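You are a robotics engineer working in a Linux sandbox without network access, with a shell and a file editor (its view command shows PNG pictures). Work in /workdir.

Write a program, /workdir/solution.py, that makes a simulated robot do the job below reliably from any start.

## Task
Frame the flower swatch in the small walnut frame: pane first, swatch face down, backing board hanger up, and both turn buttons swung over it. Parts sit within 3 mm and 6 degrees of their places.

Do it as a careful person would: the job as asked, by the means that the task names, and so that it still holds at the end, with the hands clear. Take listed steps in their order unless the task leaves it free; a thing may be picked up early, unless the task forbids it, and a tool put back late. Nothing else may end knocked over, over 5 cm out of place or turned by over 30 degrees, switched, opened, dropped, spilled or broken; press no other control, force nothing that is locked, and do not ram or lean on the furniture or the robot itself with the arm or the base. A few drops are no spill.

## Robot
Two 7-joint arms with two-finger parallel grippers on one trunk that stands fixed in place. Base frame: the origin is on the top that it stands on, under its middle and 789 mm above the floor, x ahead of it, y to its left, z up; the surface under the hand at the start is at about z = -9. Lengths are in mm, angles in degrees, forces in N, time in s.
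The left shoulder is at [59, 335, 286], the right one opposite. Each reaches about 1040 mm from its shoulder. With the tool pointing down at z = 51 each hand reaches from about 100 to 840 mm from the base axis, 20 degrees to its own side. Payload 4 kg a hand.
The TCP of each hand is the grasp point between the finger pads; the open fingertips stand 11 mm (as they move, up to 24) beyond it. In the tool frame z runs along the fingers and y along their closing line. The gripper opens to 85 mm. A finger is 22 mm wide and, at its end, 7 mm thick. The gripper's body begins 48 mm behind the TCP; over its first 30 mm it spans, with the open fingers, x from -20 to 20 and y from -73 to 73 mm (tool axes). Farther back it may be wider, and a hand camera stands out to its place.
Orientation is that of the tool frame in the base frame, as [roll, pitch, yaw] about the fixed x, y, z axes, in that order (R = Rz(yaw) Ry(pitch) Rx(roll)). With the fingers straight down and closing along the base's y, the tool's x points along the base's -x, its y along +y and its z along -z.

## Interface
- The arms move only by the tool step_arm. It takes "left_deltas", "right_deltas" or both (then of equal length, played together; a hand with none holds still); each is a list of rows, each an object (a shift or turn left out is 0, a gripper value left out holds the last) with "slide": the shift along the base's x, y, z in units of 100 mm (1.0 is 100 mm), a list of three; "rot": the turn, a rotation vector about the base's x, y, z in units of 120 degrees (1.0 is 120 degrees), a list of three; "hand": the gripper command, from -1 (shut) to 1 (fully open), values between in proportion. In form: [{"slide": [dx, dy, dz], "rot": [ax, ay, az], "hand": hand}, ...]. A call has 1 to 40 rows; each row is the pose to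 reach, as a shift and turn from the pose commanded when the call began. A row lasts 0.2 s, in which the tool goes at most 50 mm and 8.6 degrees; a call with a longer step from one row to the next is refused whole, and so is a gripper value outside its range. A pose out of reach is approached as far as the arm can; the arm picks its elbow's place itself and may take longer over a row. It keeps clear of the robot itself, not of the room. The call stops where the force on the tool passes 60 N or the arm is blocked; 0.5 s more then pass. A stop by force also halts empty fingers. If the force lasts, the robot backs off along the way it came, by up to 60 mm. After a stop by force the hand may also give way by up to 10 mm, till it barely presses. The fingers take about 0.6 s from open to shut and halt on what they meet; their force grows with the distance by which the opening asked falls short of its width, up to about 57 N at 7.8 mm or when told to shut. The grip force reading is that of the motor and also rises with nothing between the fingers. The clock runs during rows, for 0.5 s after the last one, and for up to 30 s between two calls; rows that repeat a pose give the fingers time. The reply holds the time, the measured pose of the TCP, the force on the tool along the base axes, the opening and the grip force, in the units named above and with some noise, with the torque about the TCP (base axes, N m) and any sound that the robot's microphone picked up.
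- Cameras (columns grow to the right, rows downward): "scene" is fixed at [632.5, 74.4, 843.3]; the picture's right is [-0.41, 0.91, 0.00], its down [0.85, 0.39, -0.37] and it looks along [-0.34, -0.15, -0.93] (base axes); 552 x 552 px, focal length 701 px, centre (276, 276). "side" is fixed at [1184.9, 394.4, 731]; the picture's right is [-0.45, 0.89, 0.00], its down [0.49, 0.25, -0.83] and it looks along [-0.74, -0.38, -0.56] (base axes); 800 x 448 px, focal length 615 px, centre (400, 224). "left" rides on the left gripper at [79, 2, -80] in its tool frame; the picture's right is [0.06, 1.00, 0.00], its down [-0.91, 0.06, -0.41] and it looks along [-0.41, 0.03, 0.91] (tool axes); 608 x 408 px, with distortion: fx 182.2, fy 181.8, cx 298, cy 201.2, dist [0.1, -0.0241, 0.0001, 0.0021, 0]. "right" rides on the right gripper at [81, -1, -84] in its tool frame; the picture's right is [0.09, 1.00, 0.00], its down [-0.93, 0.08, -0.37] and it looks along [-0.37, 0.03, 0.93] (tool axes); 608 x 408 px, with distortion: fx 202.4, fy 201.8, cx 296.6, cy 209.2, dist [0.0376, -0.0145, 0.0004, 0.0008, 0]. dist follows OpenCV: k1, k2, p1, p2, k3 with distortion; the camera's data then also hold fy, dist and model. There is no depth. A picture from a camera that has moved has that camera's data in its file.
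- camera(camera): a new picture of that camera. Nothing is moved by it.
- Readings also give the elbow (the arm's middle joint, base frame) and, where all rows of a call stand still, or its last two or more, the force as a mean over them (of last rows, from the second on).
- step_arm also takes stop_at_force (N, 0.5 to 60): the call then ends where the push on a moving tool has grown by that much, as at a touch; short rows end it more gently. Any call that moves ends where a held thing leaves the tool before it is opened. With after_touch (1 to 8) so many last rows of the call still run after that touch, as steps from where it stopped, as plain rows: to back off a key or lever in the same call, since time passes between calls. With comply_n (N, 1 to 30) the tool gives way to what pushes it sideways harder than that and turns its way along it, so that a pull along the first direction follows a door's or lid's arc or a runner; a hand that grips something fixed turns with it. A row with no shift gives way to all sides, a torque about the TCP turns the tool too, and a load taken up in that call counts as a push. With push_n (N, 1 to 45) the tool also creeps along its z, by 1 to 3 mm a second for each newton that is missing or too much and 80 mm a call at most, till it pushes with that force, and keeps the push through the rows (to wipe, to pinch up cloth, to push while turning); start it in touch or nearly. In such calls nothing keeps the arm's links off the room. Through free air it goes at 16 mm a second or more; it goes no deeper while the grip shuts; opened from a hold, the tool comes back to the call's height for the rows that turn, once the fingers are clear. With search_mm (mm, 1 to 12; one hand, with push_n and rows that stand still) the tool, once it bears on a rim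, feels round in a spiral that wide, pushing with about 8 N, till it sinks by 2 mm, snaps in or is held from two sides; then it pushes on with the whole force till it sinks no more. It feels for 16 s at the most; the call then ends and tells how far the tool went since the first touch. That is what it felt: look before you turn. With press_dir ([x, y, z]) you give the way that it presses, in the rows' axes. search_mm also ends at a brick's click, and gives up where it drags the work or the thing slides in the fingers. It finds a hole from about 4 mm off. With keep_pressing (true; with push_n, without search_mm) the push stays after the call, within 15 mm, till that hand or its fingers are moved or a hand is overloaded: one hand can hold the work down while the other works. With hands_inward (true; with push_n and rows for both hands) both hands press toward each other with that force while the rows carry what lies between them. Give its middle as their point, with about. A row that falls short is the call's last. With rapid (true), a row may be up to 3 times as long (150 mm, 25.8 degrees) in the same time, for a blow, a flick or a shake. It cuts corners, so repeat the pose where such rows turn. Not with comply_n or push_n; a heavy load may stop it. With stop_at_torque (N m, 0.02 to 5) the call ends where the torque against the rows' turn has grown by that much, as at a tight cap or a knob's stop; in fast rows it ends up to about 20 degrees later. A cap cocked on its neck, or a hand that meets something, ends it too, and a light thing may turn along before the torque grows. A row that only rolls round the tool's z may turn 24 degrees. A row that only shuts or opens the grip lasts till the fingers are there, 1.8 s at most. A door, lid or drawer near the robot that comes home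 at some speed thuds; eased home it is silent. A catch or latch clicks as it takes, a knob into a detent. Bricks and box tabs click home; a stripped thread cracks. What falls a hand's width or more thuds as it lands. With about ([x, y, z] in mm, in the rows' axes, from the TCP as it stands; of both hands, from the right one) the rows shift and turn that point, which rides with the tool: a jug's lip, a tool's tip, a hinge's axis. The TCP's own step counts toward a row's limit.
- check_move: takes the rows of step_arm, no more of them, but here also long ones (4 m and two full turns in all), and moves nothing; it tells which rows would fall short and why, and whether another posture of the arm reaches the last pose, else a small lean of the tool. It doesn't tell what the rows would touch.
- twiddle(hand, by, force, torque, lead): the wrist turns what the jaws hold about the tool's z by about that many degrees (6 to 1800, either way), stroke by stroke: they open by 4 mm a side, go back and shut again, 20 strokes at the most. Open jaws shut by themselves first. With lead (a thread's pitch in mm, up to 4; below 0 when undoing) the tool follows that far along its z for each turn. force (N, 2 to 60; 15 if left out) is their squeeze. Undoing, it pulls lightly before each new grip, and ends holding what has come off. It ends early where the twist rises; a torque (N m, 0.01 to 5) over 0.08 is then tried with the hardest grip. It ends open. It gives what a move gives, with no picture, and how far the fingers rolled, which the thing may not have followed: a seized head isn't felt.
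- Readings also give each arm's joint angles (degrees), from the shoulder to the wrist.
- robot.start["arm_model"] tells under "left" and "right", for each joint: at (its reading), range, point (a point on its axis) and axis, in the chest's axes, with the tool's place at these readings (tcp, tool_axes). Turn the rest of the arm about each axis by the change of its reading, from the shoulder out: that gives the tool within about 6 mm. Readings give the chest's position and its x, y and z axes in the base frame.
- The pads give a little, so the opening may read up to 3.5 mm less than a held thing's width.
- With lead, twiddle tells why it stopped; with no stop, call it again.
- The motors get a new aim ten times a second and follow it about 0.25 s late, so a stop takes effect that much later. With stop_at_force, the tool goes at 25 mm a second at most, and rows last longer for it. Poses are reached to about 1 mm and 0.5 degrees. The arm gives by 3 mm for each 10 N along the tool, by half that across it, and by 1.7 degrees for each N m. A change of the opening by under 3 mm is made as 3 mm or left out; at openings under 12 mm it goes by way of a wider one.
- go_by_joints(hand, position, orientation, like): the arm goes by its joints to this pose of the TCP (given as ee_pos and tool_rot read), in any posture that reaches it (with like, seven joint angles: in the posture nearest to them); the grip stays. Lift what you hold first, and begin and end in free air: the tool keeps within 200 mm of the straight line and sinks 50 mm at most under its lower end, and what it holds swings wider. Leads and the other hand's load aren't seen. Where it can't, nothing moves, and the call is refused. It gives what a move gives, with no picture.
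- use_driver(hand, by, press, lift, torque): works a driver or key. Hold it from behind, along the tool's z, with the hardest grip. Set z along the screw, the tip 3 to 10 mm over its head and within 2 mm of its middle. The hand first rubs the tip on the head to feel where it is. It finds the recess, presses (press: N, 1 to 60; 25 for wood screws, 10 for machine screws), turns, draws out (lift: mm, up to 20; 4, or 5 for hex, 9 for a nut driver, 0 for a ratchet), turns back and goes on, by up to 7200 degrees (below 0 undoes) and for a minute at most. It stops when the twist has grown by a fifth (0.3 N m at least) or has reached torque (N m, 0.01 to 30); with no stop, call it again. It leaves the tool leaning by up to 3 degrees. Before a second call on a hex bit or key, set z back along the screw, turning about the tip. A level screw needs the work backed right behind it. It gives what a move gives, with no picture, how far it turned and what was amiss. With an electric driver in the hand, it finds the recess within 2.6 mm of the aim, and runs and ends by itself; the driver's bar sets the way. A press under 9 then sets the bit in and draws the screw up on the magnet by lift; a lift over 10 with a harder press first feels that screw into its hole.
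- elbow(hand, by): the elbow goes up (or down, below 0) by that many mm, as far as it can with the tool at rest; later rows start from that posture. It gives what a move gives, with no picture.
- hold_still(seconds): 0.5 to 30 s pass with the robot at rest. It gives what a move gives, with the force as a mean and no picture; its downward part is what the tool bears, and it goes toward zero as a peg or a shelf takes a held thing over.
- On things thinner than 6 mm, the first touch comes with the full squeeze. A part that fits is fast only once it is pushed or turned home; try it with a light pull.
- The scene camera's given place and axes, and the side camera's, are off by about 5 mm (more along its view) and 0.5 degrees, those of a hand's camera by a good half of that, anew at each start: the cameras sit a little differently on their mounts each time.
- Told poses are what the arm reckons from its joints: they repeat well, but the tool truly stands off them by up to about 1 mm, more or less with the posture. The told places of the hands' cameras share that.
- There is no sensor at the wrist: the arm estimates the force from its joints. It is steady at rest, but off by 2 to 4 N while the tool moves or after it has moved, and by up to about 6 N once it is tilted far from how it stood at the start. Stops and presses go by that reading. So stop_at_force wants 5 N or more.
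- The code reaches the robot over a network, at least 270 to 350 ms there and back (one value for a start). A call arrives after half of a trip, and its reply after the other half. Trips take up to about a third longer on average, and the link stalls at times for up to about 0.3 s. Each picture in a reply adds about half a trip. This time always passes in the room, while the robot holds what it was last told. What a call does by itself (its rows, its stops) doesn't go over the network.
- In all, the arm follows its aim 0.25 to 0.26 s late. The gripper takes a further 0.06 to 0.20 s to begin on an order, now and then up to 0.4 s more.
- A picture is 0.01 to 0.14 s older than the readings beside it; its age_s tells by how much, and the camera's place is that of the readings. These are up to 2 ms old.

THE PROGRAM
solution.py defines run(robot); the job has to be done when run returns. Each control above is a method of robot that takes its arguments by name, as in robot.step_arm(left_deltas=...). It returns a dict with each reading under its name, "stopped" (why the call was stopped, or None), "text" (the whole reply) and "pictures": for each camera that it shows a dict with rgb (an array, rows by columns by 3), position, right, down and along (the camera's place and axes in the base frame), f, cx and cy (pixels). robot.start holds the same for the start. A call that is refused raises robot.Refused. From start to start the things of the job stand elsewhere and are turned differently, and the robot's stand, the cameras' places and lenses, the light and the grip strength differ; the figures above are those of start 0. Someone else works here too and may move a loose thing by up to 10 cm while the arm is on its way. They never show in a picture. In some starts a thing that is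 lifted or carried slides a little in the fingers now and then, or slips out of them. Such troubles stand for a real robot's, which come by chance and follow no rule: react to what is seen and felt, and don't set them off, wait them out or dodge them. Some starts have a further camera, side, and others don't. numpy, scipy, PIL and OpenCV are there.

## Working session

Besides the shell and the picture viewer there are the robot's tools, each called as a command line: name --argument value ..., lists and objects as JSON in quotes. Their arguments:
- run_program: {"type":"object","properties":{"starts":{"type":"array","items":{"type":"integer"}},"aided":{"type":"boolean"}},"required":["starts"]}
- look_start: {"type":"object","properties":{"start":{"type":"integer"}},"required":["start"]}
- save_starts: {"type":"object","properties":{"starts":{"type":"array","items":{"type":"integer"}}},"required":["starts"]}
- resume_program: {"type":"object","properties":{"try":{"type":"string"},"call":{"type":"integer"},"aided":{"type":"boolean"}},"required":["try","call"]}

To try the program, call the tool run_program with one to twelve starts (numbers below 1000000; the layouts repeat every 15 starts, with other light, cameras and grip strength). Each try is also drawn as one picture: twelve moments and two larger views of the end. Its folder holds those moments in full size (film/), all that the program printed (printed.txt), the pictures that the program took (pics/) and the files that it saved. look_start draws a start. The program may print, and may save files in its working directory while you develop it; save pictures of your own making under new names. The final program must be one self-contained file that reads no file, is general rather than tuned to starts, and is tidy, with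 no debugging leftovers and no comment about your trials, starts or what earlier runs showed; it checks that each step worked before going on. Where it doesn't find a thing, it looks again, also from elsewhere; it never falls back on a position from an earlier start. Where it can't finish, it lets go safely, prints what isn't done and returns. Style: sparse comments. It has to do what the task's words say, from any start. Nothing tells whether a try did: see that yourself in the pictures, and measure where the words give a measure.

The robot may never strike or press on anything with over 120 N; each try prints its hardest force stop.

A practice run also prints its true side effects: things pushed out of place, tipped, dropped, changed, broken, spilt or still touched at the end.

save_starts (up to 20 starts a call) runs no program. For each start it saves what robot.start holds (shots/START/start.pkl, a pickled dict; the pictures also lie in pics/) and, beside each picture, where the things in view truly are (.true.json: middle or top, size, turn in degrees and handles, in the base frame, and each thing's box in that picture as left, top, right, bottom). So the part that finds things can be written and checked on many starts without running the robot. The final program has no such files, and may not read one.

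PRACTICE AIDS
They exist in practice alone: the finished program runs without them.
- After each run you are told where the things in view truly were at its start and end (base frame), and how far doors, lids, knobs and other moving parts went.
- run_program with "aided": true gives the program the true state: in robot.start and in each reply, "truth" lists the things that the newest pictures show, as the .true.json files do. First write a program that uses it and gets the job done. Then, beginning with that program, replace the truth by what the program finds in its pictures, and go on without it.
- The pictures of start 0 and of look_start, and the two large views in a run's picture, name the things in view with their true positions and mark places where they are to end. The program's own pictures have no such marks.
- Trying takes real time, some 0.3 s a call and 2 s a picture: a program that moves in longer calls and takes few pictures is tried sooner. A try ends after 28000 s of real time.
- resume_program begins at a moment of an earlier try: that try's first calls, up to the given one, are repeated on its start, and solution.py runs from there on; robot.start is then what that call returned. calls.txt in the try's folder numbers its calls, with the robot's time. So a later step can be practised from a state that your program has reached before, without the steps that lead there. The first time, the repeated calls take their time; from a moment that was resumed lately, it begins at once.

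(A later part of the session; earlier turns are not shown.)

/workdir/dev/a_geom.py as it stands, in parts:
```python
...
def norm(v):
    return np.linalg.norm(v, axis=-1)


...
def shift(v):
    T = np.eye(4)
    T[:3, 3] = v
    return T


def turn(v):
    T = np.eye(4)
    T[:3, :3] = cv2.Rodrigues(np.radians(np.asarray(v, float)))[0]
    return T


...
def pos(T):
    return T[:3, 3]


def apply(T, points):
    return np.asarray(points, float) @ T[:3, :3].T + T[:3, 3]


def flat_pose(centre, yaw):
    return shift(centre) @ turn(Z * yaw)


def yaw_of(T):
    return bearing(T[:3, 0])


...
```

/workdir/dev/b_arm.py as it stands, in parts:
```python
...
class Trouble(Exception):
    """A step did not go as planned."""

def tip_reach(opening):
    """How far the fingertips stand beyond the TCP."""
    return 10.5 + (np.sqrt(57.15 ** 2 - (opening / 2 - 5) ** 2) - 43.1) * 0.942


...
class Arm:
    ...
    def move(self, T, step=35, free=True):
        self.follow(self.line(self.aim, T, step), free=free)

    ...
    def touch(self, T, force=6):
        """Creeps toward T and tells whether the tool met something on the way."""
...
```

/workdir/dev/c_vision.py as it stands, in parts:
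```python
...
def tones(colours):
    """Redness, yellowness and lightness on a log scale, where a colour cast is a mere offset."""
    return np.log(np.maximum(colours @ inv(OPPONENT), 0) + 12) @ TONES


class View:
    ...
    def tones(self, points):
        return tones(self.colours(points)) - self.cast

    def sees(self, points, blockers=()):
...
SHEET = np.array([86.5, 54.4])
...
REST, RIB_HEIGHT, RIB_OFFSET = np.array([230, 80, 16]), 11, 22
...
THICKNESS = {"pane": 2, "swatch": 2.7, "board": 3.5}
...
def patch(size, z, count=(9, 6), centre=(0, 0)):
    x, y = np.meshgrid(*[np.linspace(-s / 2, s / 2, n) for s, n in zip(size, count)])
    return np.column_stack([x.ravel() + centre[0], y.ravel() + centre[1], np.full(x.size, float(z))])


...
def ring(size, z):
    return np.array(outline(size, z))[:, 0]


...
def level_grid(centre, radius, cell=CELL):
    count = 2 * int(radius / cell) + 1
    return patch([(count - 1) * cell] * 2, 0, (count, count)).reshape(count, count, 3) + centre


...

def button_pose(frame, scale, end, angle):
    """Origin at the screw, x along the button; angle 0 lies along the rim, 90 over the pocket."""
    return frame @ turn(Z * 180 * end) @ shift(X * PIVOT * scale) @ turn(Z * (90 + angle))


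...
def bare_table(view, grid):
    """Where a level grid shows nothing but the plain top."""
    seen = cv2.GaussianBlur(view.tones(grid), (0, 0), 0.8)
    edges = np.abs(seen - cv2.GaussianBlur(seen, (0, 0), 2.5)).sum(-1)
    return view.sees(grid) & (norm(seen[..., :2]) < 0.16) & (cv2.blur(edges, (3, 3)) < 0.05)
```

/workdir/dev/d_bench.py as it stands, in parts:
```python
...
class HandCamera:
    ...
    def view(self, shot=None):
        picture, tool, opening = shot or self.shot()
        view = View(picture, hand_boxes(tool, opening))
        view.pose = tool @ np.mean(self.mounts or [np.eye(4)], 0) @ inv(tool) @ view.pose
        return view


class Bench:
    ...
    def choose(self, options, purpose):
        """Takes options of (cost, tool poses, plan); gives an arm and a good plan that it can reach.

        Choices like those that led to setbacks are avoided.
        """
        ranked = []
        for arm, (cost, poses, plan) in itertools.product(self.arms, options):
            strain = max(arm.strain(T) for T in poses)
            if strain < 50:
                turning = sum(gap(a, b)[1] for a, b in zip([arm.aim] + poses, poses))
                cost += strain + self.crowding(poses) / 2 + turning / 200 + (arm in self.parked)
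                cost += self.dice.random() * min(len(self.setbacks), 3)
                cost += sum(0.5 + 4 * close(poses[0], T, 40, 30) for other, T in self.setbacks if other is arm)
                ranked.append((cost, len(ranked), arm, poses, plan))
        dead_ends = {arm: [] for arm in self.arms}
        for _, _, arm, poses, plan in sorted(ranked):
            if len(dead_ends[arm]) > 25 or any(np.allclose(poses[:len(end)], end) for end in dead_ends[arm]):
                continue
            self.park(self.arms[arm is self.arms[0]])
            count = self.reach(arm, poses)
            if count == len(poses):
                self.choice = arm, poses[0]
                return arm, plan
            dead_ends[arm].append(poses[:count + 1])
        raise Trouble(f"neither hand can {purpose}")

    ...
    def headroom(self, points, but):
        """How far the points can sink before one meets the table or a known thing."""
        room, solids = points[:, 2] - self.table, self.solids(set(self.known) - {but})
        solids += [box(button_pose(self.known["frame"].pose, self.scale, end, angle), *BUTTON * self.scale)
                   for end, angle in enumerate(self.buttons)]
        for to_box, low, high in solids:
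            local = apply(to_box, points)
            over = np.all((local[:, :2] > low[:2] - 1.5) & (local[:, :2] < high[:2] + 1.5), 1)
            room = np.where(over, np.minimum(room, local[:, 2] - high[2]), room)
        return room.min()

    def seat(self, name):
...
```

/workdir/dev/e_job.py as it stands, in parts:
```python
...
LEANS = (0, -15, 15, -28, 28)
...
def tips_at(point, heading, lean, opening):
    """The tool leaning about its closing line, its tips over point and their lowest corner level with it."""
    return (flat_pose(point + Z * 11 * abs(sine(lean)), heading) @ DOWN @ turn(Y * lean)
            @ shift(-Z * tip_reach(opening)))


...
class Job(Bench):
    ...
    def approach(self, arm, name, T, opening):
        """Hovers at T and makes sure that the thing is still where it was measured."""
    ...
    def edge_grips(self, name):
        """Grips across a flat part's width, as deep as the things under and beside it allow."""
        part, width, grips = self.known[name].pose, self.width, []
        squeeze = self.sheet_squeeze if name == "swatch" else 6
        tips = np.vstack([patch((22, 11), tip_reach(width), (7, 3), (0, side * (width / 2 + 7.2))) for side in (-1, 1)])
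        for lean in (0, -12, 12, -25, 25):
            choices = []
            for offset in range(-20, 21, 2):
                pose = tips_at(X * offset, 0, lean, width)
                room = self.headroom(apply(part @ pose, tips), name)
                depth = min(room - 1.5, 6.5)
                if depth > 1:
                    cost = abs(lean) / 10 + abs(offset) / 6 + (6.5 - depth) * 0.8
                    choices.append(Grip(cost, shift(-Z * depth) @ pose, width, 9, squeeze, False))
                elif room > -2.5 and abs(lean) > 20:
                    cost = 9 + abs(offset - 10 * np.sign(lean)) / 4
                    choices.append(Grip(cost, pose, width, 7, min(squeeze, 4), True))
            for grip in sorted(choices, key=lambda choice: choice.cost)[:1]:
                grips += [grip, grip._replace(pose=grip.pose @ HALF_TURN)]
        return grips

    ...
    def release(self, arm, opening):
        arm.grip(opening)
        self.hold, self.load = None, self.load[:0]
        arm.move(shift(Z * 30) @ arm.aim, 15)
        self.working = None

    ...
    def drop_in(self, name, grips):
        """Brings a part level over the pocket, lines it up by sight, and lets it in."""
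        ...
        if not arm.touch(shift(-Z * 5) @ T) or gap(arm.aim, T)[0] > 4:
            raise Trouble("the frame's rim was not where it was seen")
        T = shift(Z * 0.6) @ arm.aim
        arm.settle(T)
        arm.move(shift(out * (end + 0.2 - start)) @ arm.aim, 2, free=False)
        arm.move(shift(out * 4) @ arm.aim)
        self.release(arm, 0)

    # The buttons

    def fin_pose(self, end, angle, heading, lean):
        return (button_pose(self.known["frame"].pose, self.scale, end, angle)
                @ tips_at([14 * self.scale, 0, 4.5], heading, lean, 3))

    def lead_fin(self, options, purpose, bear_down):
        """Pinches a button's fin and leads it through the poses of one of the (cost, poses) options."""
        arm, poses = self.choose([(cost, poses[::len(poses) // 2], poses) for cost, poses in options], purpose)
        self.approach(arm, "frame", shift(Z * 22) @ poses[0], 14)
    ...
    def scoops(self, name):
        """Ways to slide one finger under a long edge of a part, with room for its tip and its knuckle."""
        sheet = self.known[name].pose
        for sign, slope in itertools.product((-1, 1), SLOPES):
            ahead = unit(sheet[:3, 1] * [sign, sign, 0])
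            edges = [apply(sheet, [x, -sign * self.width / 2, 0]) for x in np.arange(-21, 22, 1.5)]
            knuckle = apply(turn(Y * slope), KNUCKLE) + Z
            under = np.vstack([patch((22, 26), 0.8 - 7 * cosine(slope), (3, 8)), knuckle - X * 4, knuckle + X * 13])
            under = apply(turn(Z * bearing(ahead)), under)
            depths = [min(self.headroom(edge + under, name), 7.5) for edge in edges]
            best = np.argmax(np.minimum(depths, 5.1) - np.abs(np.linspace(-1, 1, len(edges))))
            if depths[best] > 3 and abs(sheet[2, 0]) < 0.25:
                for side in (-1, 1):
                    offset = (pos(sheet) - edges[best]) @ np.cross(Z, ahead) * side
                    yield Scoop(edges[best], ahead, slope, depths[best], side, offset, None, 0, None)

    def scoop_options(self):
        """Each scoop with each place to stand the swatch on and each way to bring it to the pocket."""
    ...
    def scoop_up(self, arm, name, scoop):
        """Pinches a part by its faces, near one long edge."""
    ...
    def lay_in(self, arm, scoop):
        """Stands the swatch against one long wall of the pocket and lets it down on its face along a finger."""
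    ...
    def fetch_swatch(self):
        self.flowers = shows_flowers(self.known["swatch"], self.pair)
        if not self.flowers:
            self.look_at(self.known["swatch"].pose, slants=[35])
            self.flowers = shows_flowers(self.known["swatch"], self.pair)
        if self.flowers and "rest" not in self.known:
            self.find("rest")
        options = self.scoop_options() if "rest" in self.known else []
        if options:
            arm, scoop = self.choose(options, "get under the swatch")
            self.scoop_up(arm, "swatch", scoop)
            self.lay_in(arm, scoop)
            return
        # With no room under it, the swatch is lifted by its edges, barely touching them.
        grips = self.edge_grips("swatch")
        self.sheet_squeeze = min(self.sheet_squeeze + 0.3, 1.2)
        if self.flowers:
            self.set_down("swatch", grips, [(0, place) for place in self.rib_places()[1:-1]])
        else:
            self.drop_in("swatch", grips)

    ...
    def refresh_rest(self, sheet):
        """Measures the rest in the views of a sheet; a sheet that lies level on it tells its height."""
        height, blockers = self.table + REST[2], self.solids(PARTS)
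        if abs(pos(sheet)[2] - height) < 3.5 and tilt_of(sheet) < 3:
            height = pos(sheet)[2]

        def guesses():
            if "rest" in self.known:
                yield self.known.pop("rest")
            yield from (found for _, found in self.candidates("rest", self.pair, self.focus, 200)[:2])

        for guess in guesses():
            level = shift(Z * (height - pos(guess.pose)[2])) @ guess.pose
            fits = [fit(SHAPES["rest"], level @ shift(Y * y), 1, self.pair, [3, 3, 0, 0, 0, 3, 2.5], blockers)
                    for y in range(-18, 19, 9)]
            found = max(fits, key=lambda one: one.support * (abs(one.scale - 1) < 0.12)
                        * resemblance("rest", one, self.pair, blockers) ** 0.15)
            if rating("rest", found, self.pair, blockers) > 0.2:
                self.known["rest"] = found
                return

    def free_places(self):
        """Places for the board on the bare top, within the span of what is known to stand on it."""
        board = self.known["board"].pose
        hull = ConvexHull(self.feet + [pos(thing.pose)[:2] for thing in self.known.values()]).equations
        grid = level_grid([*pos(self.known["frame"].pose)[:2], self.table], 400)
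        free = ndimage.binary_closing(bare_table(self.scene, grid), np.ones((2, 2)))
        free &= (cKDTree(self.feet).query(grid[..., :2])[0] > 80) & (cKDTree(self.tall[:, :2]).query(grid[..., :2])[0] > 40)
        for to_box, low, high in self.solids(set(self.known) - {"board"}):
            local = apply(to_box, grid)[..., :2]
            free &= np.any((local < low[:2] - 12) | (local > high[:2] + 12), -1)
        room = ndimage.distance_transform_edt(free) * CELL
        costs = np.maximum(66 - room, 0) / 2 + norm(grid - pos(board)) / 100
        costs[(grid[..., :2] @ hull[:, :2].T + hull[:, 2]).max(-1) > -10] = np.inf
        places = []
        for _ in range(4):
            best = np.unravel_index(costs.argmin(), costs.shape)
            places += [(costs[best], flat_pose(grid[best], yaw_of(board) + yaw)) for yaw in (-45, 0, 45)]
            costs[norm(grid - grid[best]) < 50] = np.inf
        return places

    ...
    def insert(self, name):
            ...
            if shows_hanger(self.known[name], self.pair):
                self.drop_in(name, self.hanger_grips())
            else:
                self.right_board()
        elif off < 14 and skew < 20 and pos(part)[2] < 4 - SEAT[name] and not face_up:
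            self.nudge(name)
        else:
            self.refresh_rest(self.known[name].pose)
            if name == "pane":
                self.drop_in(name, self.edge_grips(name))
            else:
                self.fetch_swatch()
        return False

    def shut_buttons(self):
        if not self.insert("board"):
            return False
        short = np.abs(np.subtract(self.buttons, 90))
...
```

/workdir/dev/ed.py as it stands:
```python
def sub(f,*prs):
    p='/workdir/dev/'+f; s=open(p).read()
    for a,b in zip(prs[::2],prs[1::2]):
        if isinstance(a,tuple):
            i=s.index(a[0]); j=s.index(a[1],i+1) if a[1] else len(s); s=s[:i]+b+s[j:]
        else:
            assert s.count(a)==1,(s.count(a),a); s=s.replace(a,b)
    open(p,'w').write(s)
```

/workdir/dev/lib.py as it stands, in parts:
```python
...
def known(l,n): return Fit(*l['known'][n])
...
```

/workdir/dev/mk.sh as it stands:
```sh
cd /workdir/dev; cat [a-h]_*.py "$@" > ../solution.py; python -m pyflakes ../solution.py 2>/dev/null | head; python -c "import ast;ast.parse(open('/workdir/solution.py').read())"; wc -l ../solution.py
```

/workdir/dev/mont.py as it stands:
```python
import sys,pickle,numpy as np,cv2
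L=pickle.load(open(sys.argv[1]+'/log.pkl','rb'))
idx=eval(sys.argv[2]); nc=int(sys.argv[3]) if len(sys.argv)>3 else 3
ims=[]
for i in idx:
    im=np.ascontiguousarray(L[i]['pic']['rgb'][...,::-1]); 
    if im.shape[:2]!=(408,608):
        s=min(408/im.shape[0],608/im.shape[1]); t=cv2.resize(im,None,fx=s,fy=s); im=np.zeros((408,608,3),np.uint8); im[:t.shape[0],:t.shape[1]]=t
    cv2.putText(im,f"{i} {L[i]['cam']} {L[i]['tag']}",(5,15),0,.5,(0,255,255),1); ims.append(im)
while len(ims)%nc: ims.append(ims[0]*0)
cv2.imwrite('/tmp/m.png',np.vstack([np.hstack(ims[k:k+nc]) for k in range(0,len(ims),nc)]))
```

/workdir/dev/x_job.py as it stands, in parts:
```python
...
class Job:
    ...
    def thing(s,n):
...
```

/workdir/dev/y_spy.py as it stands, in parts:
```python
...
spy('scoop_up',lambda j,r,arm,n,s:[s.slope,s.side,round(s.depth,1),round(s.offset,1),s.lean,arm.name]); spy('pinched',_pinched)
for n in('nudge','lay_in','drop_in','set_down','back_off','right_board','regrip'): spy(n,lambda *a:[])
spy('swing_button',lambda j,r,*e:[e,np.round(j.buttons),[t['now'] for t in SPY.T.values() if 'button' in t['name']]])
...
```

```bash
cd /workdir/runs && for d in 012_start11 022_start129 022_start132 022_start127 022_start136 022_start13[03]; do grep -B7 -A5 '^# [0-9]* take:swatch' $d/trace.txt | grep -E '^#|take:swatch|swatch \[|set_down|drop_in' | sed -E 's/t [0-9.]+ //; s/F \[.*\] o/o/; s/\[[ 0-9-]+\]$//' | cut -c1-110; done; tail -150 022_start129/trace.txt | grep -E '^#|swatch \[' | cut -c1-130 | tail -22; cat 008_*/printed.txt | cut -c1-200 | head -40
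```

```text
   take:swatch l 3 [356.0, -148.7, 36.4] o 51.1 2.4 
      ~ swatch [362.0, -157.0, 17.0] 126.0 0 [16.0, 18.0]
   take:swatch l 5 [354.6, -147.5, 42.7] o 50.4 1.1 
      ~ swatch [360.0, -156.0, 23.0] 126.0 0 [22.0, 25.0]
# 37 take:swatch cost1.7 lean0 floorFalse w50.5 o51.1 sq0.3 [10.   0.  -6.5]
   set_down:swatch l 10 [434.9, -75.9, 52.4] o 50.4 1.2 
      ~ swatch [441.0, -84.0, 33.0] 126.0 1 [31.0, 35.0]
   pic 38 left /set_down:swatch
# 38 in_hand:swatch err[-0.2 -0.2  0.2] yaw-0.3 tilt0.8/1
   set_down:swatch l 9 [435.9, -76.6, 37.9] o 50.4 1.4 
   take:swatch l 3 [442.7, -85.6, 36.5] o 50.8 2.0 
      ~ swatch [443.0, -86.0, 19.0] 125.0 5 [14.0, 24.0]
   take:swatch l 5 [442.1, -83.8, 42.9] o 50.0 1.0 
      ~ swatch [442.0, -84.0, 25.0] 125.0 5 [20.0, 30.0]
# 48 take:swatch cost0.0 lean0 floorFalse w50.4 o50.8 sq0.9 [ 0.   0.  -6.5]
   set_down:swatch l 7 [412.6, -105.2, 52.8] o 50.0 0.7 
      ~ swatch [413.0, -105.0, 35.0] 126.0 5 [30.0, 40.0]
   pic 49 left /set_down:swatch
# 49 in_hand:swatch err[ 0.1 -0.2  0.3] yaw-0.7 tilt4.4/5
   set_down:swatch l 10 [411.8, -104.6, 36.9] o 50.0 1.3 
   take:swatch l 2 [255.9, -187.2, 31.8] o 63.2 0.0 
   take:swatch l 2 [254.7, -187.4, 31.7] o 63.2 0.1 
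   take:swatch l 2 [254.6, -187.0, 31.7] o 63.2 0.1 
   take:swatch l 2 [255.7, -187.3, 31.6] o 63.2 0.0 
   take:swatch l 2 [255.4, -186.9, 32.9] o 58.0 0.1 
   take:swatch l 3 [255.5, -187.0, 32.9] o 54.8 0.1 
   take:swatch l 5 [255.2, -187.4, 43.4] o 55.2 0.1 
# 47 take:swatch cost9.0 lean25 floorTrue w55.4 o54.8 sq0.3 [10.   0.   4.6]
   set_down:swatch l 22 [376.1, -305.3, 52.9] o 55.2 0.1 
   pic 48 left /set_down:swatch
# !!!! 48 Trying again: the swatch does not sit in the hand as it was taken
   take:swatch r 2 [253.2, -187.4, 32.4] o 62.4 0.2 
   take:swatch r 2 [252.1, -188.4, 31.0] o 62.4 0.0 
   take:swatch r 2 [253.4, -187.3, 32.0] o 62.4 0.2 
   take:swatch r 2 [251.9, -187.4, 31.8] o 62.4 0.1 
   take:swatch r 2 [252.1, -187.3, 31.8] o 58.4 0.2 
   take:swatch r 3 [252.1, -187.3, 31.8] o 55.2 0.1 
   take:swatch r 5 [252.9, -187.6, 43.4] o 55.2 0.2 
# 54 take:swatch cost9.0 lean25 floorTrue w55.3 o55.2 sq0.6 [-10.    0.    4.6]
   set_down:swatch r 22 [400.2, -298.3, 52.7] o 55.2 0.1 
   pic 55 right /set_down:swatch
# !!!! 55 Trying again: the swatch does not sit in the hand as it was taken
   take:swatch r 2 [253.1, -188.5, 32.6] o 62.4 0.1 
   take:swatch r 2 [252.1, -188.5, 31.4] o 62.4 0.1 
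   take:swatch r 2 [253.2, -188.6, 32.5] o 62.4 0.1 
   take:swatch r 2 [253.1, -188.6, 32.4] o 58.4 0.0 
   take:swatch r 3 [253.1, -188.6, 32.3] o 54.5 0.0 
      ~ swatch [254.0, -190.0, 10.0] -174.0 0 [8.0, 11.0]
   take:swatch r 5 [253.1, -188.4, 44.1] o 54.5 0.1 
# 58 take:swatch cost9.0 lean25 floorTrue w55.3 o54.5 sq0.9 [-10.    0.    4.6]
   set_down:swatch r 34 [400.4, -303.2, 53.0] o 54.5 0.0 
   pic 59 right /set_down:swatch
# !!!! 59 Trying again: the swatch does not sit in the hand as it was taken
   take:swatch r 2 [252.7, -189.6, 31.9] o 57.2 0.0 
   take:swatch r 3 [252.6, -189.6, 31.9] o 54.5 1.2 
      ~ swatch [254.0, -190.0, 11.0] -174.0 1 [8.0, 14.0]
   take:swatch r 5 [252.6, -189.6, 43.7] o 54.5 1.4 
      ~ swatch [254.0, -190.0, 23.0] -174.0 1 [20.0, 26.0]
# 62 take:swatch cost9.0 lean25 floorTrue w55.3 o54.5 sq1.2 [-10.    0.    4.6]
   set_down:swatch r 30 [366.6, -309.2, 53.3] o 54.5 0.0 
      ~ swatch [255.0, -191.0, 10.0] -175.0 0 [8.0, 11.0]
   pic 63 right /set_down:swatch
# !!!! 63 Trying again: the swatch does not sit in the hand as it was taken
   take:swatch r 2 [253.2, -190.8, 30.5] o 57.2 0.2 
   take:swatch r 3 [253.4, -190.7, 30.9] o 54.5 2.0 
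      ~ swatch [255.0, -190.0, 12.0] -175.0 0 [8.0, 15.0]
   take:swatch r 5 [253.3, -191.0, 42.4] o 54.5 0.8 
      ~ swatch [255.0, -191.0, 23.0] -175.0 0 [20.0, 27.0]
# 66 take:swatch cost9.0 lean25 floorTrue w55.4 o54.5 sq1.2 [-10.    0.    4.6]
   set_down:swatch r 23 [332.2, -312.4, 53.2] o 54.5 0.7 
      ~ swatch [332.0, -311.0, 34.0] -81.0 0 [30.0, 37.0]
   pic 67 right /set_down:swatch
# 67 in_hand:swatch err[-2.3  0.3  1.2] yaw-1.0 tilt1.2/0
   set_down:swatch r 15 [331.5, -310.0, 29.3] o 54.5 0.6 
   take:swatch r 2 [331.2, -315.4, 24.2] o 57.2 0.7 
   take:swatch r 3 [330.3, -315.7, 24.4] o 54.3 2.0 
      ~ swatch [327.0, -314.0, 6.0] 114.0 162 [-10.0, 22.0]
   take:swatch r 5 [331.7, -315.3, 35.3] o 54.0 0.0 
      ~ swatch [328.0, -312.0, 6.0] 114.0 163 [-10.0, 21.0]
# 61 take:swatch cost2.9 lean12 floorFalse w53.9 o54.3 sq0.3 [-2.   0.  -2.5]
   drop_in:swatch r 19 [294.9, -189.6, 49.1] o 54.0 0.2 
   pic 62 right /drop_in:swatch
# !!!! 62 Trying again: the swatch does not sit in the hand as it was taken
   take:swatch l 5 [322.4, -291.7, 28.4] o 63.3 0.1 
   take:swatch l 7 [322.7, -295.7, 17.2] o 62.9 0.0 
   take:swatch l 2 [322.6, -295.5, 16.9] o 56.8 0.2 
   take:swatch l 3 [322.7, -295.5, 17.1] o 53.6 3.2 
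      ~ swatch [327.0, -310.0, 5.0] 114.0 163 [-10.0, 21.0]
   take:swatch l 5 [322.9, -296.3, 28.7] o 53.6 1.8 
      ~ swatch [328.0, -311.0, 16.0] 114.0 163 [1.0, 31.0]
# 69 take:swatch cost3.2 lean25 floorFalse w53.8 o53.6 sq0.6 [ 4.   0.  -1.7]
   drop_in:swatch l 40 [379.0, -194.1, 63.8] o 53.2 1.8 
      ~ swatch [388.0, -192.0, 46.0] -125.0 152 [22.0, 69.0]
   drop_in:swatch l 11 [388.5, -170.6, 48.4] o 53.2 2.2 
      ~ swatch [400.0, -168.0, 32.0] -168.0 178 [29.0, 35.0]
   take:swatch l 5 [387.6, 5.2, 35.2] o 63.2 0.0 
   take:swatch l 8 [388.1, 4.9, 23.0] o 63.2 0.1 
   take:swatch l 2 [387.8, 5.1, 22.9] o 57.2 0.0 
   take:swatch l 3 [387.8, 5.1, 22.9] o 54.3 0.1 
      ~ swatch [381.0, -13.0, 10.0] -111.0 1 [8.0, 12.0]
   take:swatch l 5 [388.0, 5.2, 35.1] o 54.3 0.1 
      ~ swatch [381.0, -14.0, 16.0] -112.0 6 [11.0, 22.0]
# 27 take:swatch cost4.8 lean0 floorFalse w54.4 o54.3 sq0.3 [20.   0.  -4.7]
   set_down:swatch l 21 [521.1, -83.7, 44.7] o 54.3 0.3 
      ~ swatch [505.0, -72.0, 24.0] 146.0 14 [12.0, 35.0]
      ~ swatch [505.0, -72.0, 24.0] 146.0 14 [12.0, 36.0]
   pic 28 left /set_down:swatch
# !!!! 28 Trying again: the swatch does not sit in the hand as it was taken
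# 81 frame_in sup1.00 err[ 0.3 -0.1 -0.2] yaw-0.4 tilt0.0/0
# 81 drop_in:board
# 83 find:frame sup0.66 s1.018 err[-0.  -0.6 -0.9] yaw-0.3 tilt0.0/0 [-1.  2.] [0.0, 0.0]
# 83 find:board sup0.89 s1.010 err[0.5 0.3 0.5] yaw0.5 tilt1.0/0 REL [ 0.4 -0.2  1.4] -0.2 1.0
# 83 find:frame sup0.66 s1.018 err[-0.  -0.6 -0.9] yaw-0.3 tilt0.0/0 [-1.  3.] [0.0, 0.0]
# 83 find:board sup0.89 s1.010 err[0.5 0.3 0.5] yaw0.5 tilt1.0/0 REL [ 0.4 -0.2  1.4] -0.2 1.0
# 84 approach:frame left
      ~ swatch [252.0, -189.0, 2.0] -2.0 180 [0.0, 3.0]
      ~ swatch [252.0, -192.0, 2.0] 1.0 180 [0.0, 3.0]
# 84 swing_button (0, 90) [-1.  3.] [89.1, 0.0]
# 86 find:frame sup0.66 s1.018 err[ 0.1 -0.  -1.2] yaw-0.2 tilt0.0/0 [85.  3.] [89.1, 0.0]
# 86 find:frame sup0.66 s1.018 err[ 0.1 -0.  -1.2] yaw-0.2 tilt0.0/0 [85.  3.] [89.1, 0.0]
# 86 find:board sup0.86 s1.018 err[ 0.6  0.  -0.6] yaw0.3 tilt1.2/0 REL [ 0.2 -0.1  0.4] -0.6 1.2
# 87 approach:frame left
      ~ swatch [252.0, -191.0, 2.0] 2.0 180 [0.0, 3.0]
      ~ swatch [252.0, -189.0, 2.0] 3.0 180 [0.0, 3.0]
# 87 swing_button (1, 90) [85.  3.] [89.1, 87.5]
# 89 find:frame sup0.66 s1.018 err[-0.3 -0.7 -1.4] yaw0.4 tilt0.0/0 [85. 86.] [89.1, 87.5]
# 89 find:frame sup0.66 s1.018 err[-0.3 -0.7 -1.4] yaw0.4 tilt0.0/0 [85. 86.] [89.1, 87.5]
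# 89 find:board sup0.88 s1.018 err[ 0.6  0.4 -0.4] yaw0.1 tilt1.2/0 REL [0.5 0.1 0.5] -0.3 1.2
# !!!! 89 The swatch is framed.
# end 887.0
[ 0.1 -0.1 -0. ][ 0.  -0.1 -0.1][-0.1  1.1 -0. ][ 0.  -0.1 -0. ]
w 56.4
0 0.3 0.7 touch True 0.9 0.8 at 0.6 55.6 0.2 1.1 lifted 0.0
0 0.3 4 touch True 1.0 2.5 at 0.3 49.6 4.1 2.9 T ght hand): the held thing left the tool; the comma
0 0.8 1.5 touch True 1.1 1.6 at 1.1 55.6 0.0 1.2 lifted 0.0
25 0.3 0.7 touch True 0.8 1.0 at 0.4 56.9 2.7 0.4 lifted 12.0
25 0.3 4 touch True 1.9 0.3 at 0.4 56.4 20.8 -0.5 lifted 12.0
0 0 1.5 touch True 2.4 -0.2 at 0.6 55.2 0.0 0.5 lifted 0.0
T ght hand): the held thing left the tool; the comma
T ach
T ach
T ach
T ach
T ach
[ 0.1 -0.   0.8][ 0.   0.2 -0.5][ 0.1  0.2 -0.4][ 0.   0.2 -0.4]
w 55.6
0 0.3 0.7 touch True 0.2 0.1 at 1.0 53.9 0.1 0.9 lifted 0.0
0 0.3 4 touch True 0.3 2.9 at 0.9 51.1 0.1 1.9 lifted 0.0
0 0.8 1.5 touch True 0.2 1.5 at 0.7 53.5 1.1 1.2 lifted 0.0
25 0.3 0.7 touch True 0.1 2.2 at 0.3 53.9 3.8 0.3 lifted 12.0
25 0.3 4 touch True 0.1 1.2 at 0.4 54.2 25.2 0.2 lifted 11.0
0 0 1.5 touch True 0.4 2.2 at 0.3 52.8 0.5 1.5 lifted 0.0
0 -0.5 1.5 touch True 0.1 -0.7 at -0.6 53.2 1.2 1.3 lifted 0.0
sw -0.4 -0.9 0.0 lifted [0. 3.]
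sw 0 0.2 1.2 lifted [10. 14.]
sw 0.3 0.2 0.0 lifted [ 9. 13.]
sw 0.6 0.2 0.1 lifted [0. 3.]
sw 1.0 0.9 0.3 lifted [10. 17.]
```

```bash
cd /workdir/dev && cat > /tmp/e.py <<'E'
import sys; sys.path.insert(0,'/workdir/dev')
from ed import sub
sub('c_vision.py','def button_pose(frame','''def centred_on_ribs(rest, views, blockers):
    """Shadows can mislead a fit to the rest's outline, but they make the tops of its ribs stand out."""
    grid = apply(rest.pose, patch((REST[0] - 30, 140), 0, (25, 141))).reshape(141, 25, 3)
    seen = np.array([view.sees(grid, blockers) for view in views])
    count = seen.sum((0, 2))
    light = np.sum(seen * [view.tones(grid)[..., 2] for view in views], (0, 2)) / np.maximum(count, 1)
    ridge = ndimage.gaussian_filter1d(light, 1.5) - ndimage.gaussian_filter1d(light, 5)
    ridge = np.maximum(ridge, 0) * (ndimage.minimum_filter1d(count, 9) > 2)
    both = np.sqrt(ridge[:-2 * RIB_OFFSET] * ridge[2 * RIB_OFFSET:])
    offset = both.argmax() - len(both) // 2
    if both.max() < 0.12 or abs(offset) < 3:
        return rest
    return rest._replace(pose=rest.pose @ shift(Y * offset), scale=1)


def button_pose(frame''')
sub('e_job.py','''                self.known["rest"] = found
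''','''                self.known["rest"] = centred_on_ribs(found, self.pair, blockers)
''',
'room = self.headroom(apply(part @ pose, tips), name)','room = self.headroom(apply(part @ pose, tips), name).min()',
'min(self.headroom(edge + under, name), 7.5)','self.headroom(edge + under, name).min(initial=7.5)',
('    def free_places(self):','        free = ndimage.binary_closing'),'''    def overhang(self, points):
        """How far points lie beyond the span of what is known to stand on the top."""
        hull = ConvexHull(self.feet + [pos(thing.pose)[:2] for thing in self.known.values()]).equations
        return np.max(points[..., :2] @ hull[:, :2].T + hull[:, 2], -1)

    def free_places(self):
        """Places for the board on the bare top."""
        board = self.known["board"].pose
        grid = level_grid([*pos(self.known["frame"].pose)[:2], self.table], 400)
''',
'costs[(grid[..., :2] @ hull[:, :2].T + hull[:, 2]).max(-1) > -10] = np.inf','costs[self.overhang(grid) > -10] = np.inf',
'    # The buttons\n','''    def drag_clear(self, name):
        """Bears on a sheet that leaves the fingers no room, and slides it into the open."""
        sheet, options = self.known[name].pose, []
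        edges, wings = (apply(sheet, points) for points in (ring(SHEET, 2), patch((30, SHEET[1] + 44), 2, (3, 9))))
        for heading, length in itertools.product(range(0, 360, 15), (20, 40, 60, 90)):
            way = apply(turn(Z * heading), X * length)
            swept = np.vstack([edges + way * t for t in (0.25, 0.5, 0.75, 1)])
            goal = [*(pos(sheet) + way)[:2], self.table]
            cost = (60 * sum(np.mean(self.headroom(points, name) < 0) for points in (swept, wings + way))
                    + length / 40 + max(self.overhang(np.array(goal)), 0) / 8
                    + max(190 - norm(np.subtract(self.feet, goal[:2])).min(), 0) / 10
                    - 3 * bare_table(self.scene, level_grid(goal, 45)).mean())
            for half, lean in itertools.product((90, 270), LEANS):
                T = flat_pose(apply(sheet, Z * THICKNESS[name]), yaw_of(sheet)) @ tips_at(Z * 0, half, lean, 20)
                options.append((cost + abs(lean) / 10, [T, shift(way) @ T], (T, way)))
        arm, (T, way) = self.choose(sorted(options, key=lambda option: option[0])[:120], f"reach the {name}")
        self.approach(arm, name, shift(Z * 25) @ T, 20)
        arm.touch(shift(-Z * 8) @ T)
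        arm.move(shift(-Z * 2) @ arm.aim, free=False)
        arm.move(shift(way) @ arm.aim, 6, free=False)
        self.release(arm, 20)

    # The buttons
''',
'''            if name == "pane":
                self.drop_in(name, self.edge_grips(name))
            else:
                self.fetch_swatch()
        return False
''','''            try:
                if name == "pane":
                    self.drop_in(name, self.edge_grips(name))
                else:
                    self.fetch_swatch()
            except NoWay:
                self.drag_clear(name)
        return False
''')
sub('b_arm.py','''def tip_reach(''','''class NoWay(Trouble):
    """Neither arm can do a step as things lie."""


def tip_reach(''')
sub('d_bench.py','raise Trouble(f"neither hand','raise NoWay(f"neither hand',
'"""How far the points can sink before one meets the table or a known thing."""','"""How far each point can sink before it meets the table or a known thing."""',
'        return room.min()\n','        return room\n')
E
python /tmp/e.py; sh mk.sh y_spy.py; cat z_board.py; grep -n -m3 -B1 -A1 'camera' ../runs/022_start135/calls.txt | head; awk '/camera/{n++} n>=21 && n<=23' ../runs/022_start135/calls.txt | cut -c1-100
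```

```text
1607 ../solution.py
def variant(j):
    ins=j.insert
    def insert(n):
        if n!='board':
            j.known.pop(n,None); return True
        return ins(n)
    j.insert=insert
2-2 11.2 s step_arm
3:3 11.6 s camera
4-4 16.2 s check_move
5-5 20.5 s step_arm
6:6 20.8 s camera
7-7 23.3 s step_arm
8:8 23.6 s camera
9-9 26.1 s step_arm
61 127.8 s camera
62 129.9 s step_arm
63 132.2 s step_arm
64 133.7 s step_arm
65 135.5 s step_arm
66 137.4 s step_arm
67 137.8 s check_move
68 142.0 s step_arm
69 143.7 s step_arm
70 145.2 s step_arm
71 147.1 s step_arm
72 147.4 s check_move
73 150.8 s step_arm
74 151.1 s camera
75 153.9 s step_arm
76 154.2 s camera
77 155.2 s check_move
78 158.2 s step_arm
```

```bash
cd /workdir/dev && cat > /tmp/e.py <<'E'
import sys; sys.path.insert(0,'/workdir/dev')
from ed import sub
sub('e_job.py',('        options = self.scoop_options() if','        # With no room under it'),'''        if "rest" in self.known:
            with contextlib.suppress(NoWay):
                arm, scoop = self.choose(self.scoop_options(), "get under the swatch")
                self.scoop_up(arm, "swatch", scoop)
                self.lay_in(arm, scoop)
                return
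''')
sub('y_spy.py',"'right_board','regrip'","'right_board','regrip','drag_clear'")
E
python /tmp/e.py; sh mk.sh y_spy.py
```

```text
1607 ../solution.py
```

resume_program --try "022_start135" --call 71 --aided true

```text
start 135: the program ran to its end; ended at 798 s after 348 calls; force stops 0; side effects: none; picture: runs/023_start135/film.png
truly, at the start (base frame, mm): small walnut frame middle [413.0, 30.0, -2.0], turned -134.0 degrees; acrylic pane middle [581.0, -33.0, 7.0], turned -33.0 degrees; flower swatch middle [440.0, -157.0, 8.0], turned 131.0 degrees; backing board middle [582.0, -38.0, 15.0], turned 75.0 degrees; left turn button middle [443.0, 75.0, 9.0], turned to 0.0 degrees (shut 90.0, open 0.0); pen pot middle [278.0, -240.0, 40.0], turned 163.0 degrees; right turn button middle [384.0, -14.0, 9.0], turned to 0.0 degrees (shut 90.0, open 0.0); ribbed rest middle [508.0, -98.0, -1.0], turned 41.0 degrees; small canvas middle [277.0, 166.0, 0.0], turned 48.0 degrees; teal dotted cotton middle [277.0, 167.0, -9.0], its own corners [[287.0, -27.0, -9.0], [469.0, 173.0, -9.0], [269.0, 357.0, -9.0], [87.0, 157.0, -8.0]], 100% lying open
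truly, at the end (base frame, mm): small walnut frame middle [414.0, 31.0, -2.0], turned -135.0 degrees; acrylic pane middle [415.0, 31.0, -4.0], turned 45.0 degrees; flower swatch middle [415.0, 30.0, -2.0], turned 45.0 degrees; backing board middle [414.0, 31.0, 7.0], turned 45.0 degrees; pen pot middle [278.0, -240.0, 40.0], turned 163.0 degrees; small canvas middle [277.0, 166.0, 0.0], turned 48.0 degrees; teal dotted cotton middle [277.0, 167.0, -9.0], its own corners [[287.0, -27.0, -9.0], [469.0, 173.0, -9.0], [269.0, 357.0, -9.0], [87.0, 157.0, -8.0]], 100% lying open; sponge middle [188.0, 390.0, 7.0]; left turn button middle [444.0, 62.0, 9.0], turned to 86.9 degrees (shut 90.0, open 0.0); right turn button middle [384.0, 1.0, 9.0], turned to 89.5 degrees (shut 90.0, open 0.0)
truly, parts that move: left turn button turns from 90 (shut) to 0 (open) degrees: 0 at the start, 0 to 86.9 on the way, 86.9 at the end; right turn button turns from 90 (shut) to 0 (open) degrees: 0 at the start, 0 to 89.5 on the way, 89.5 at the end
Trying again: the fingers did not close on the pane
Trying again: the fingers did not close on the pane
Trying again: stopped in row 11 (left hand): the held thing left the tool; the commanded pose is now the measu
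The swatch is framed.
```

```bash
cd /workdir/runs/023_start135 && grep -E '^#|~ (pane|frame|rest)|drag_clear' trace.txt | grep -v find:frame | sed -E 's/t [0-9.]+ //; s/\[[ 0-9-]+\]$//' | cut -c1-130 | head -90; cd ../../dev; python mont.py ../runs/023_start135 '[0,12,17]' 3
```

```text
# 0 survey ['board', 'swatch', 'pane', 'frame', 'rest']
# 8 map_tall_things 149
# 12 find:pane sup0.99 s0.977 err[1.  0.7 1.2] yaw0.2 tilt1.1/0
# 12 refresh_rest sup0.72 err[-4.6 -0.3  0.9] yaw-0.4 tilt0.0/0
   pic 13 right drag_clear:pane/approach:pane
# 13 approach:pane right
   drag_clear:pane r 21 [447.0, -48.4, 17.3] F [-0.1, 1.0, 1.7] o 20.3 0.0 [-120  -53 -135   99  -48   49  -41] stopped in row 18 
      ~ pane [447.0, -48.0, -8.0] 43.0 0 [-9.0, -7.0]
   drag_clear:pane r 2 [447.5, -48.0, 17.2] F [-0.8, 0.8, 5.1] o 20.3 0.0 
   drag_clear:pane r 7 [430.9, -57.4, 17.2] F [1.0, -0.4, 4.6] o 20.3 0.1 
      ~ pane [431.0, -57.0, -8.0] 43.0 0 [-9.0, -7.0]
   drag_clear:pane r 2 [430.9, -57.4, 17.2] F [0.8, -0.5, 4.6] o 20.3 0.0 
   drag_clear:pane r 5 [429.8, -58.3, 45.8] F [-1.4, 1.1, 0.1] o 20.3 0.0 
# 13 drag_clear:pane
# 17 find:pane sup0.98 s0.978 err[0.2 0.1 0.6] yaw0.2 tilt1.0/0
# 17 refresh_rest sup0.53 err[-5.  -0.1  0.9] yaw-0.3 tilt0.0/0
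   pic 18 right drag_clear:pane/approach:pane
# 18 approach:pane right
   drag_clear:pane r 21 [431.3, -56.1, 17.4] F [-0.3, 0.4, 3.1] o 20.3 0.0 [-118  -52 -135  102  -49   48  -39] stopped in row 19 
   drag_clear:pane r 2 [431.3, -56.4, 17.3] F [-1.0, -0.1, 7.0] o 20.3 0.1 
   drag_clear:pane r 7 [426.7, -76.0, 17.0] F [-0.4, 0.9, 4.6] o 20.3 0.0 
      ~ pane [427.0, -76.0, -8.0] 43.0 0 [-9.0, -7.0]
   drag_clear:pane r 2 [426.7, -76.1, 17.0] F [-0.4, 0.9, 4.7] o 20.3 0.1 
   drag_clear:pane r 5 [425.9, -76.7, 44.9] F [-1.0, 0.6, 1.8] o 20.3 0.1 
      ~ pane [426.0, -77.0, -8.0] 43.0 0 [-9.0, -7.0]
# 18 drag_clear:pane
# 22 find:board sup0.96 s0.973 err[0.7 0.2 1.2] yaw0.1 tilt1.7/0
# 23 survey ['board', 'pane', 'swatch', 'frame', 'rest']
# 27 find:pane sup0.85 s0.974 err[0.6 0.6 0. ] yaw0.0 tilt0.9/0
# 27 refresh_rest sup0.85 err[-4.5  0.1  0.9] yaw-0.4 tilt0.0/0
   pic 28 left drag_clear:pane/approach:pane
# 28 approach:pane left
   drag_clear:pane l 21 [427.1, -76.9, 16.9] F [-0.4, 1.6, 1.4] o 20.3 0.1 [42 52 -9 84 10 45 -8] stopped in row 20 (left hand): t
      ~ pane [427.0, -77.0, -8.0] 43.0 0 [-9.0, -7.0]
   drag_clear:pane l 2 [426.9, -76.7, 16.8] F [0.0, 1.2, 3.4] o 20.3 0.1 
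   drag_clear:pane l 14 [369.0, -92.7, 16.8] F [2.5, 1.3, 3.7] o 20.9 0.3 
      ~ frame [410.0, 33.0, -2.0] -138.0 0 [-9.0, 4.0]
      ~ pane [373.0, -93.0, -8.0] 41.0 0 [-9.0, -7.0]
   drag_clear:pane l 2 [369.0, -92.8, 16.8] F [2.5, 1.3, 3.7] o 20.9 0.0 
   drag_clear:pane l 5 [369.2, -92.4, 45.2] F [0.0, 3.3, -1.2] o 20.3 0.1 
      ~ pane [372.0, -93.0, -8.0] 41.0 0 [-9.0, -7.0]
# 28 drag_clear:pane
# 34 find:pane sup0.94 s0.974 err[0.2 0.7 0.4] yaw-0.1 tilt1.5/0
# 34 refresh_rest sup0.85 err[-5.1  0.2  0.9] yaw-0.4 tilt0.0/0
# 35 approach:pane left
      ~ pane [374.0, -95.0, -8.0] 41.0 0 [-9.0, -7.0]
# !!!! 35 Trying again: the fingers did not close on the pane
      ~ pane [374.0, -94.0, -8.0] 41.0 0 [-9.0, -7.0]
# 35 back_off
# 37 find:board sup0.98 s0.974 err[-0.4 -0.2 -0.1] yaw0.2 tilt2.0/0
# 38 approach:board right
# 38 take:board cost1.9 lean15 floorFalse w11.7 o11.9 sq8.0 [0.  0.  8.3]
# 39 in_hand:board err[2.4 0.2 0.3] yaw-0.2 tilt1.9/2
# 39 set_down:board
# 40 survey ['board', 'pane', 'swatch', 'frame', 'rest']
# 44 find:pane sup0.92 s0.975 err[-0.6 -0.7  1.1] yaw-0.0 tilt1.6/0
# 44 refresh_rest sup0.70 err[-3.8 -0.9  0.6] yaw-0.2 tilt0.0/0
# 45 approach:pane right
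      ~ pane [375.0, -96.0, -8.0] 41.0 0 [-9.0, -7.0]
# !!!! 45 Trying again: the fingers did not close on the pane
      ~ pane [375.0, -97.0, -8.0] 41.0 0 [-9.0, -7.0]
# 45 back_off
# 49 find:pane sup0.96 s0.979 err[1.1 0.6 0.6] yaw0.1 tilt1.0/0
# spy KeyError('rest')
# 50 approach:pane left
      ~ pane [376.0, -98.0, -8.0] 41.0 0 [-9.0, -7.0]
      ~ pane [375.0, -98.0, 5.0] 41.0 0 [4.0, 6.0]
# 50 take:pane cost9.0 lean25 floorTrue w53.1 o53.1 sq4.0 [-10.    0.    4.6]
      ~ pane [375.0, -98.0, 5.0] 41.0 0 [3.0, 6.0]
      ~ pane [410.0, 32.0, 35.0] 41.0 1 [34.0, 37.0]
      ~ pane [410.0, 32.0, 35.0] 41.0 1 [33.0, 37.0]
# 51 in_hand:pane err[ 0.4 -0.8  0.1] yaw0.2 tilt1.2/1
# 51 frame_in sup0.98 err[-0.2 -0.5  0.1] yaw-0.4 tilt0.0/0
      ~ pane [411.0, 33.0, 30.0] 42.0 0 [29.0, 31.0]
      ~ pane [411.0, 35.0, 7.0] 42.0 1 [6.0, 9.0]
      ~ pane [411.0, 33.0, 8.0] 41.0 1 [6.0, 10.0]
      ~ pane [410.0, 34.0, 7.0] 42.0 1 [5.0, 8.0]
      ~ pane [411.0, 34.0, 8.0] 42.0 0 [7.0, 9.0]
# 52 in_hand:pane err[1.2 0.1 0. ] yaw-0.4 tilt0.6/0
# 52 frame_in sup0.93 err[ 0.1 -0.1 -0. ] yaw-0.5 tilt0.0/0
      ~ pane [411.0, 34.0, -4.0] 42.0 0 [-5.0, -3.0]
# 52 drop_in:pane
# 54 find:pane sup0.97 s0.976 err[0.2 0.3 0.7] yaw-0.4 tilt0.6/0 REL [0.8 0.2 0.3] 0.2 0.6
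# 56 find:swatch sup0.95 s0.977 err[0.4 0.5 0.4] yaw-0.3 tilt0.8/0
# 56 refresh_rest sup0.99 err[-7.1  0.   0.6] yaw-0.3 tilt0.0/0
# 57 approach:swatch left
      ~ rest [507.0, -99.0, -1.0] 41.0 0 [-9.0, 7.0]
      ~ rest [508.0, -98.0, -1.0] 41.0 0 [-9.0, 7.0]
# 57 pinched:swatch 3.2 [-0.6  1.6 -5.4]
# 57 scoop_up:swatch 35 1 6.2 0.0 0 left
```

View /tmp/m.png

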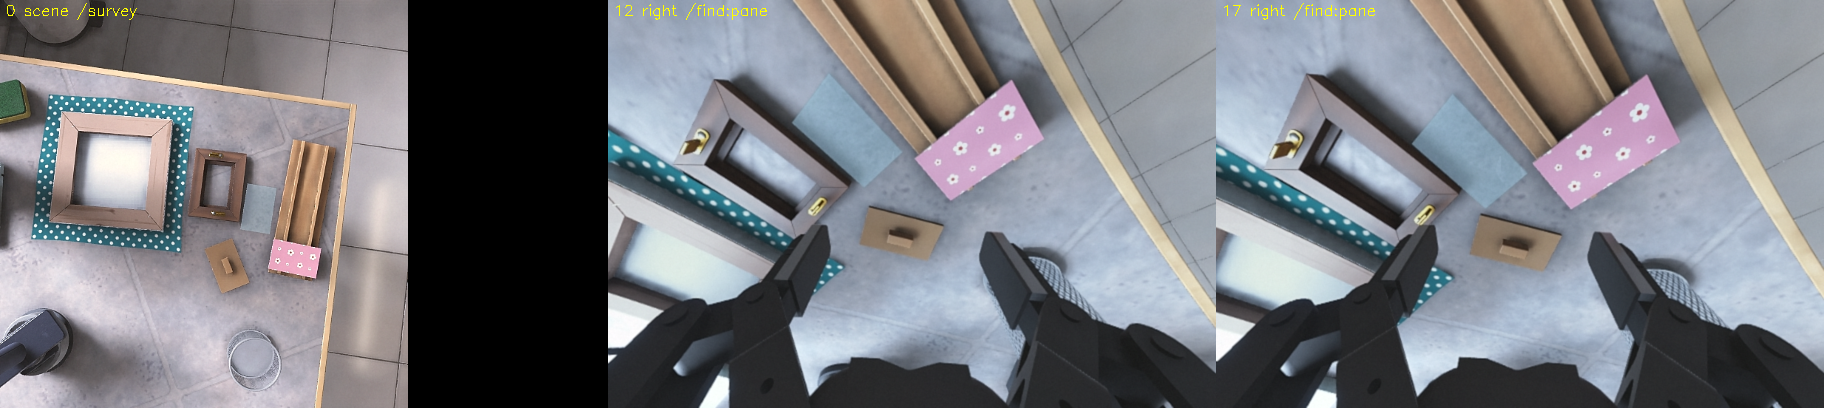

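```bash
cd /workdir/runs/023_start135 && for k in 35 45 50; do grep -A14 "^# $k approach" trace.txt | sed -E 's/t [0-9.]+ //; s/\[[ 0-9-]+\]( |$)//' | cut -c1-110; done; cd ..; grep -h -B12 'did not close on the pane' 022*/trace.txt | grep -c stopped; grep -h 'take:pane.*floorTrue' 01[1-8]*/trace.txt 022*/trace.txt | wc -l; grep -c 'did not close on the pane' 022*/trace.txt
```

```text
# 35 approach:pane left
   take:pane l 5 [370.3, -92.5, 20.0] F [2.4, 2.3, 0.6] o 60.3 0.1 
   take:pane l 8 [370.6, -92.5, 13.5] F [1.9, 3.3, 1.8] o 60.3 0.7 stopped in row 7 (left hand): the force on 
   take:pane l 2 [369.8, -93.6, 14.4] F [3.0, 2.6, -0.4] o 60.3 0.1 
   take:pane l 2 [370.5, -93.2, 15.8] F [1.1, 2.9, -0.9] o 60.3 0.0 
   take:pane l 2 [370.5, -93.3, 15.9] F [1.1, 2.9, -0.9] o 60.3 0.0 
   take:pane l 2 [370.5, -93.2, 14.7] F [1.5, 3.6, -0.1] o 60.3 0.0 
   take:pane l 2 [370.0, -92.0, 14.9] F [1.0, 3.2, 0.6] o 60.3 0.1 
   take:pane l 2 [370.2, -92.1, 15.0] F [1.0, 3.2, 0.5] o 55.1 0.0 
   take:pane l 3 [370.3, -92.2, 15.4] F [1.7, 3.4, 2.2] o 49.3 0.2 
      ~ pane [374.0, -95.0, -8.0] 41.0 0 [-9.0, -7.0]
# !!!! 35 Trying again: the fingers did not close on the pane
   back_off l 2 [370.3, -92.2, 15.2] F [1.4, 3.5, 0.9] o 61.2 0.1 
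      ~ pane [374.0, -94.0, -8.0] 41.0 0 [-9.0, -7.0]
   back_off l 5 [370.4, -92.4, 45.2] F [2.0, 3.9, -1.3] o 61.2 0.1 
# 45 approach:pane right
   take:pane r 5 [371.7, -95.0, 20.4] F [0.0, -1.3, 0.3] o 60.0 0.1 
   take:pane r 8 [371.8, -95.2, 13.8] F [-0.7, 0.0, 1.9] o 60.0 0.5 stopped in row 8 (right hand): the force o
   take:pane r 2 [371.6, -95.7, 15.1] F [-1.1, 0.1, 1.3] o 60.0 0.1 
   take:pane r 2 [371.7, -95.6, 15.1] F [-1.4, 0.2, 0.7] o 60.0 0.0 
   take:pane r 2 [371.7, -95.7, 15.1] F [-1.4, 0.2, 0.8] o 60.0 0.0 
   take:pane r 2 [371.7, -95.5, 16.3] F [-1.1, 0.7, 0.3] o 60.0 0.0 
   take:pane r 2 [371.8, -95.7, 15.1] F [-0.6, 0.8, 0.3] o 60.0 0.0 
   take:pane r 2 [371.9, -95.6, 15.2] F [-0.7, 0.8, 0.1] o 54.8 0.0 
   take:pane r 3 [372.1, -94.9, 16.0] F [-0.5, 1.1, 2.4] o 48.7 1.2 
      ~ pane [375.0, -96.0, -8.0] 41.0 0 [-9.0, -7.0]
# !!!! 45 Trying again: the fingers did not close on the pane
   back_off r 2 [372.2, -95.0, 15.0] F [-0.9, 0.6, 0.0] o 60.9 0.2 
      ~ pane [375.0, -97.0, -8.0] 41.0 0 [-9.0, -7.0]
   back_off r 5 [371.6, -94.6, 45.4] F [-0.5, 0.3, 0.7] o 61.2 0.1 
# 50 approach:pane left
   take:pane l 5 [374.0, -98.1, 20.0] F [3.0, 1.7, -1.0] o 60.3 0.1 
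   take:pane l 8 [375.1, -97.3, 12.8] F [1.0, 2.2, 1.3] o 60.3 0.0 stopped in row 7 (left hand): the force on 
   take:pane l 2 [374.7, -98.4, 14.8] F [2.2, 3.2, -1.0] o 60.3 0.0 
   take:pane l 2 [374.0, -97.7, 13.7] F [1.8, 1.4, -0.7] o 60.3 0.0 
   take:pane l 2 [375.0, -97.6, 14.9] F [2.0, 2.7, -1.7] o 60.3 0.1 
   take:pane l 2 [373.9, -97.8, 14.7] F [1.5, 3.2, -0.1] o 60.3 0.0 
   take:pane l 2 [375.5, -97.6, 13.9] F [1.1, 2.2, -0.1] o 60.3 0.1 
   take:pane l 2 [375.4, -97.6, 13.9] F [1.0, 2.2, 0.0] o 55.1 0.0 
   take:pane l 3 [375.6, -97.8, 14.1] F [1.3, 2.1, 0.0] o 53.1 22.2 
      ~ pane [376.0, -98.0, -8.0] 41.0 0 [-9.0, -7.0]
   take:pane l 6 [374.3, -98.0, 26.8] F [1.1, 2.4, -1.6] o 53.1 22.3 
      ~ pane [375.0, -98.0, 5.0] 41.0 0 [4.0, 6.0]
# 50 take:pane cost9.0 lean25 floorTrue w53.1 o53.1 sq4.0 [-10.    0.    4.6]
   check_move l 3 every row is in reach
0
1
022_start122/trace.txt:0
022_start127/trace.txt:0
022_start128/trace.txt:0
022_start129/trace.txt:0
022_start130/trace.txt:0
022_start131/trace.txt:1
022_start132/trace.txt:0
022_start133/trace.txt:0
022_start135/trace.txt:0
022_start136/trace.txt:0
```

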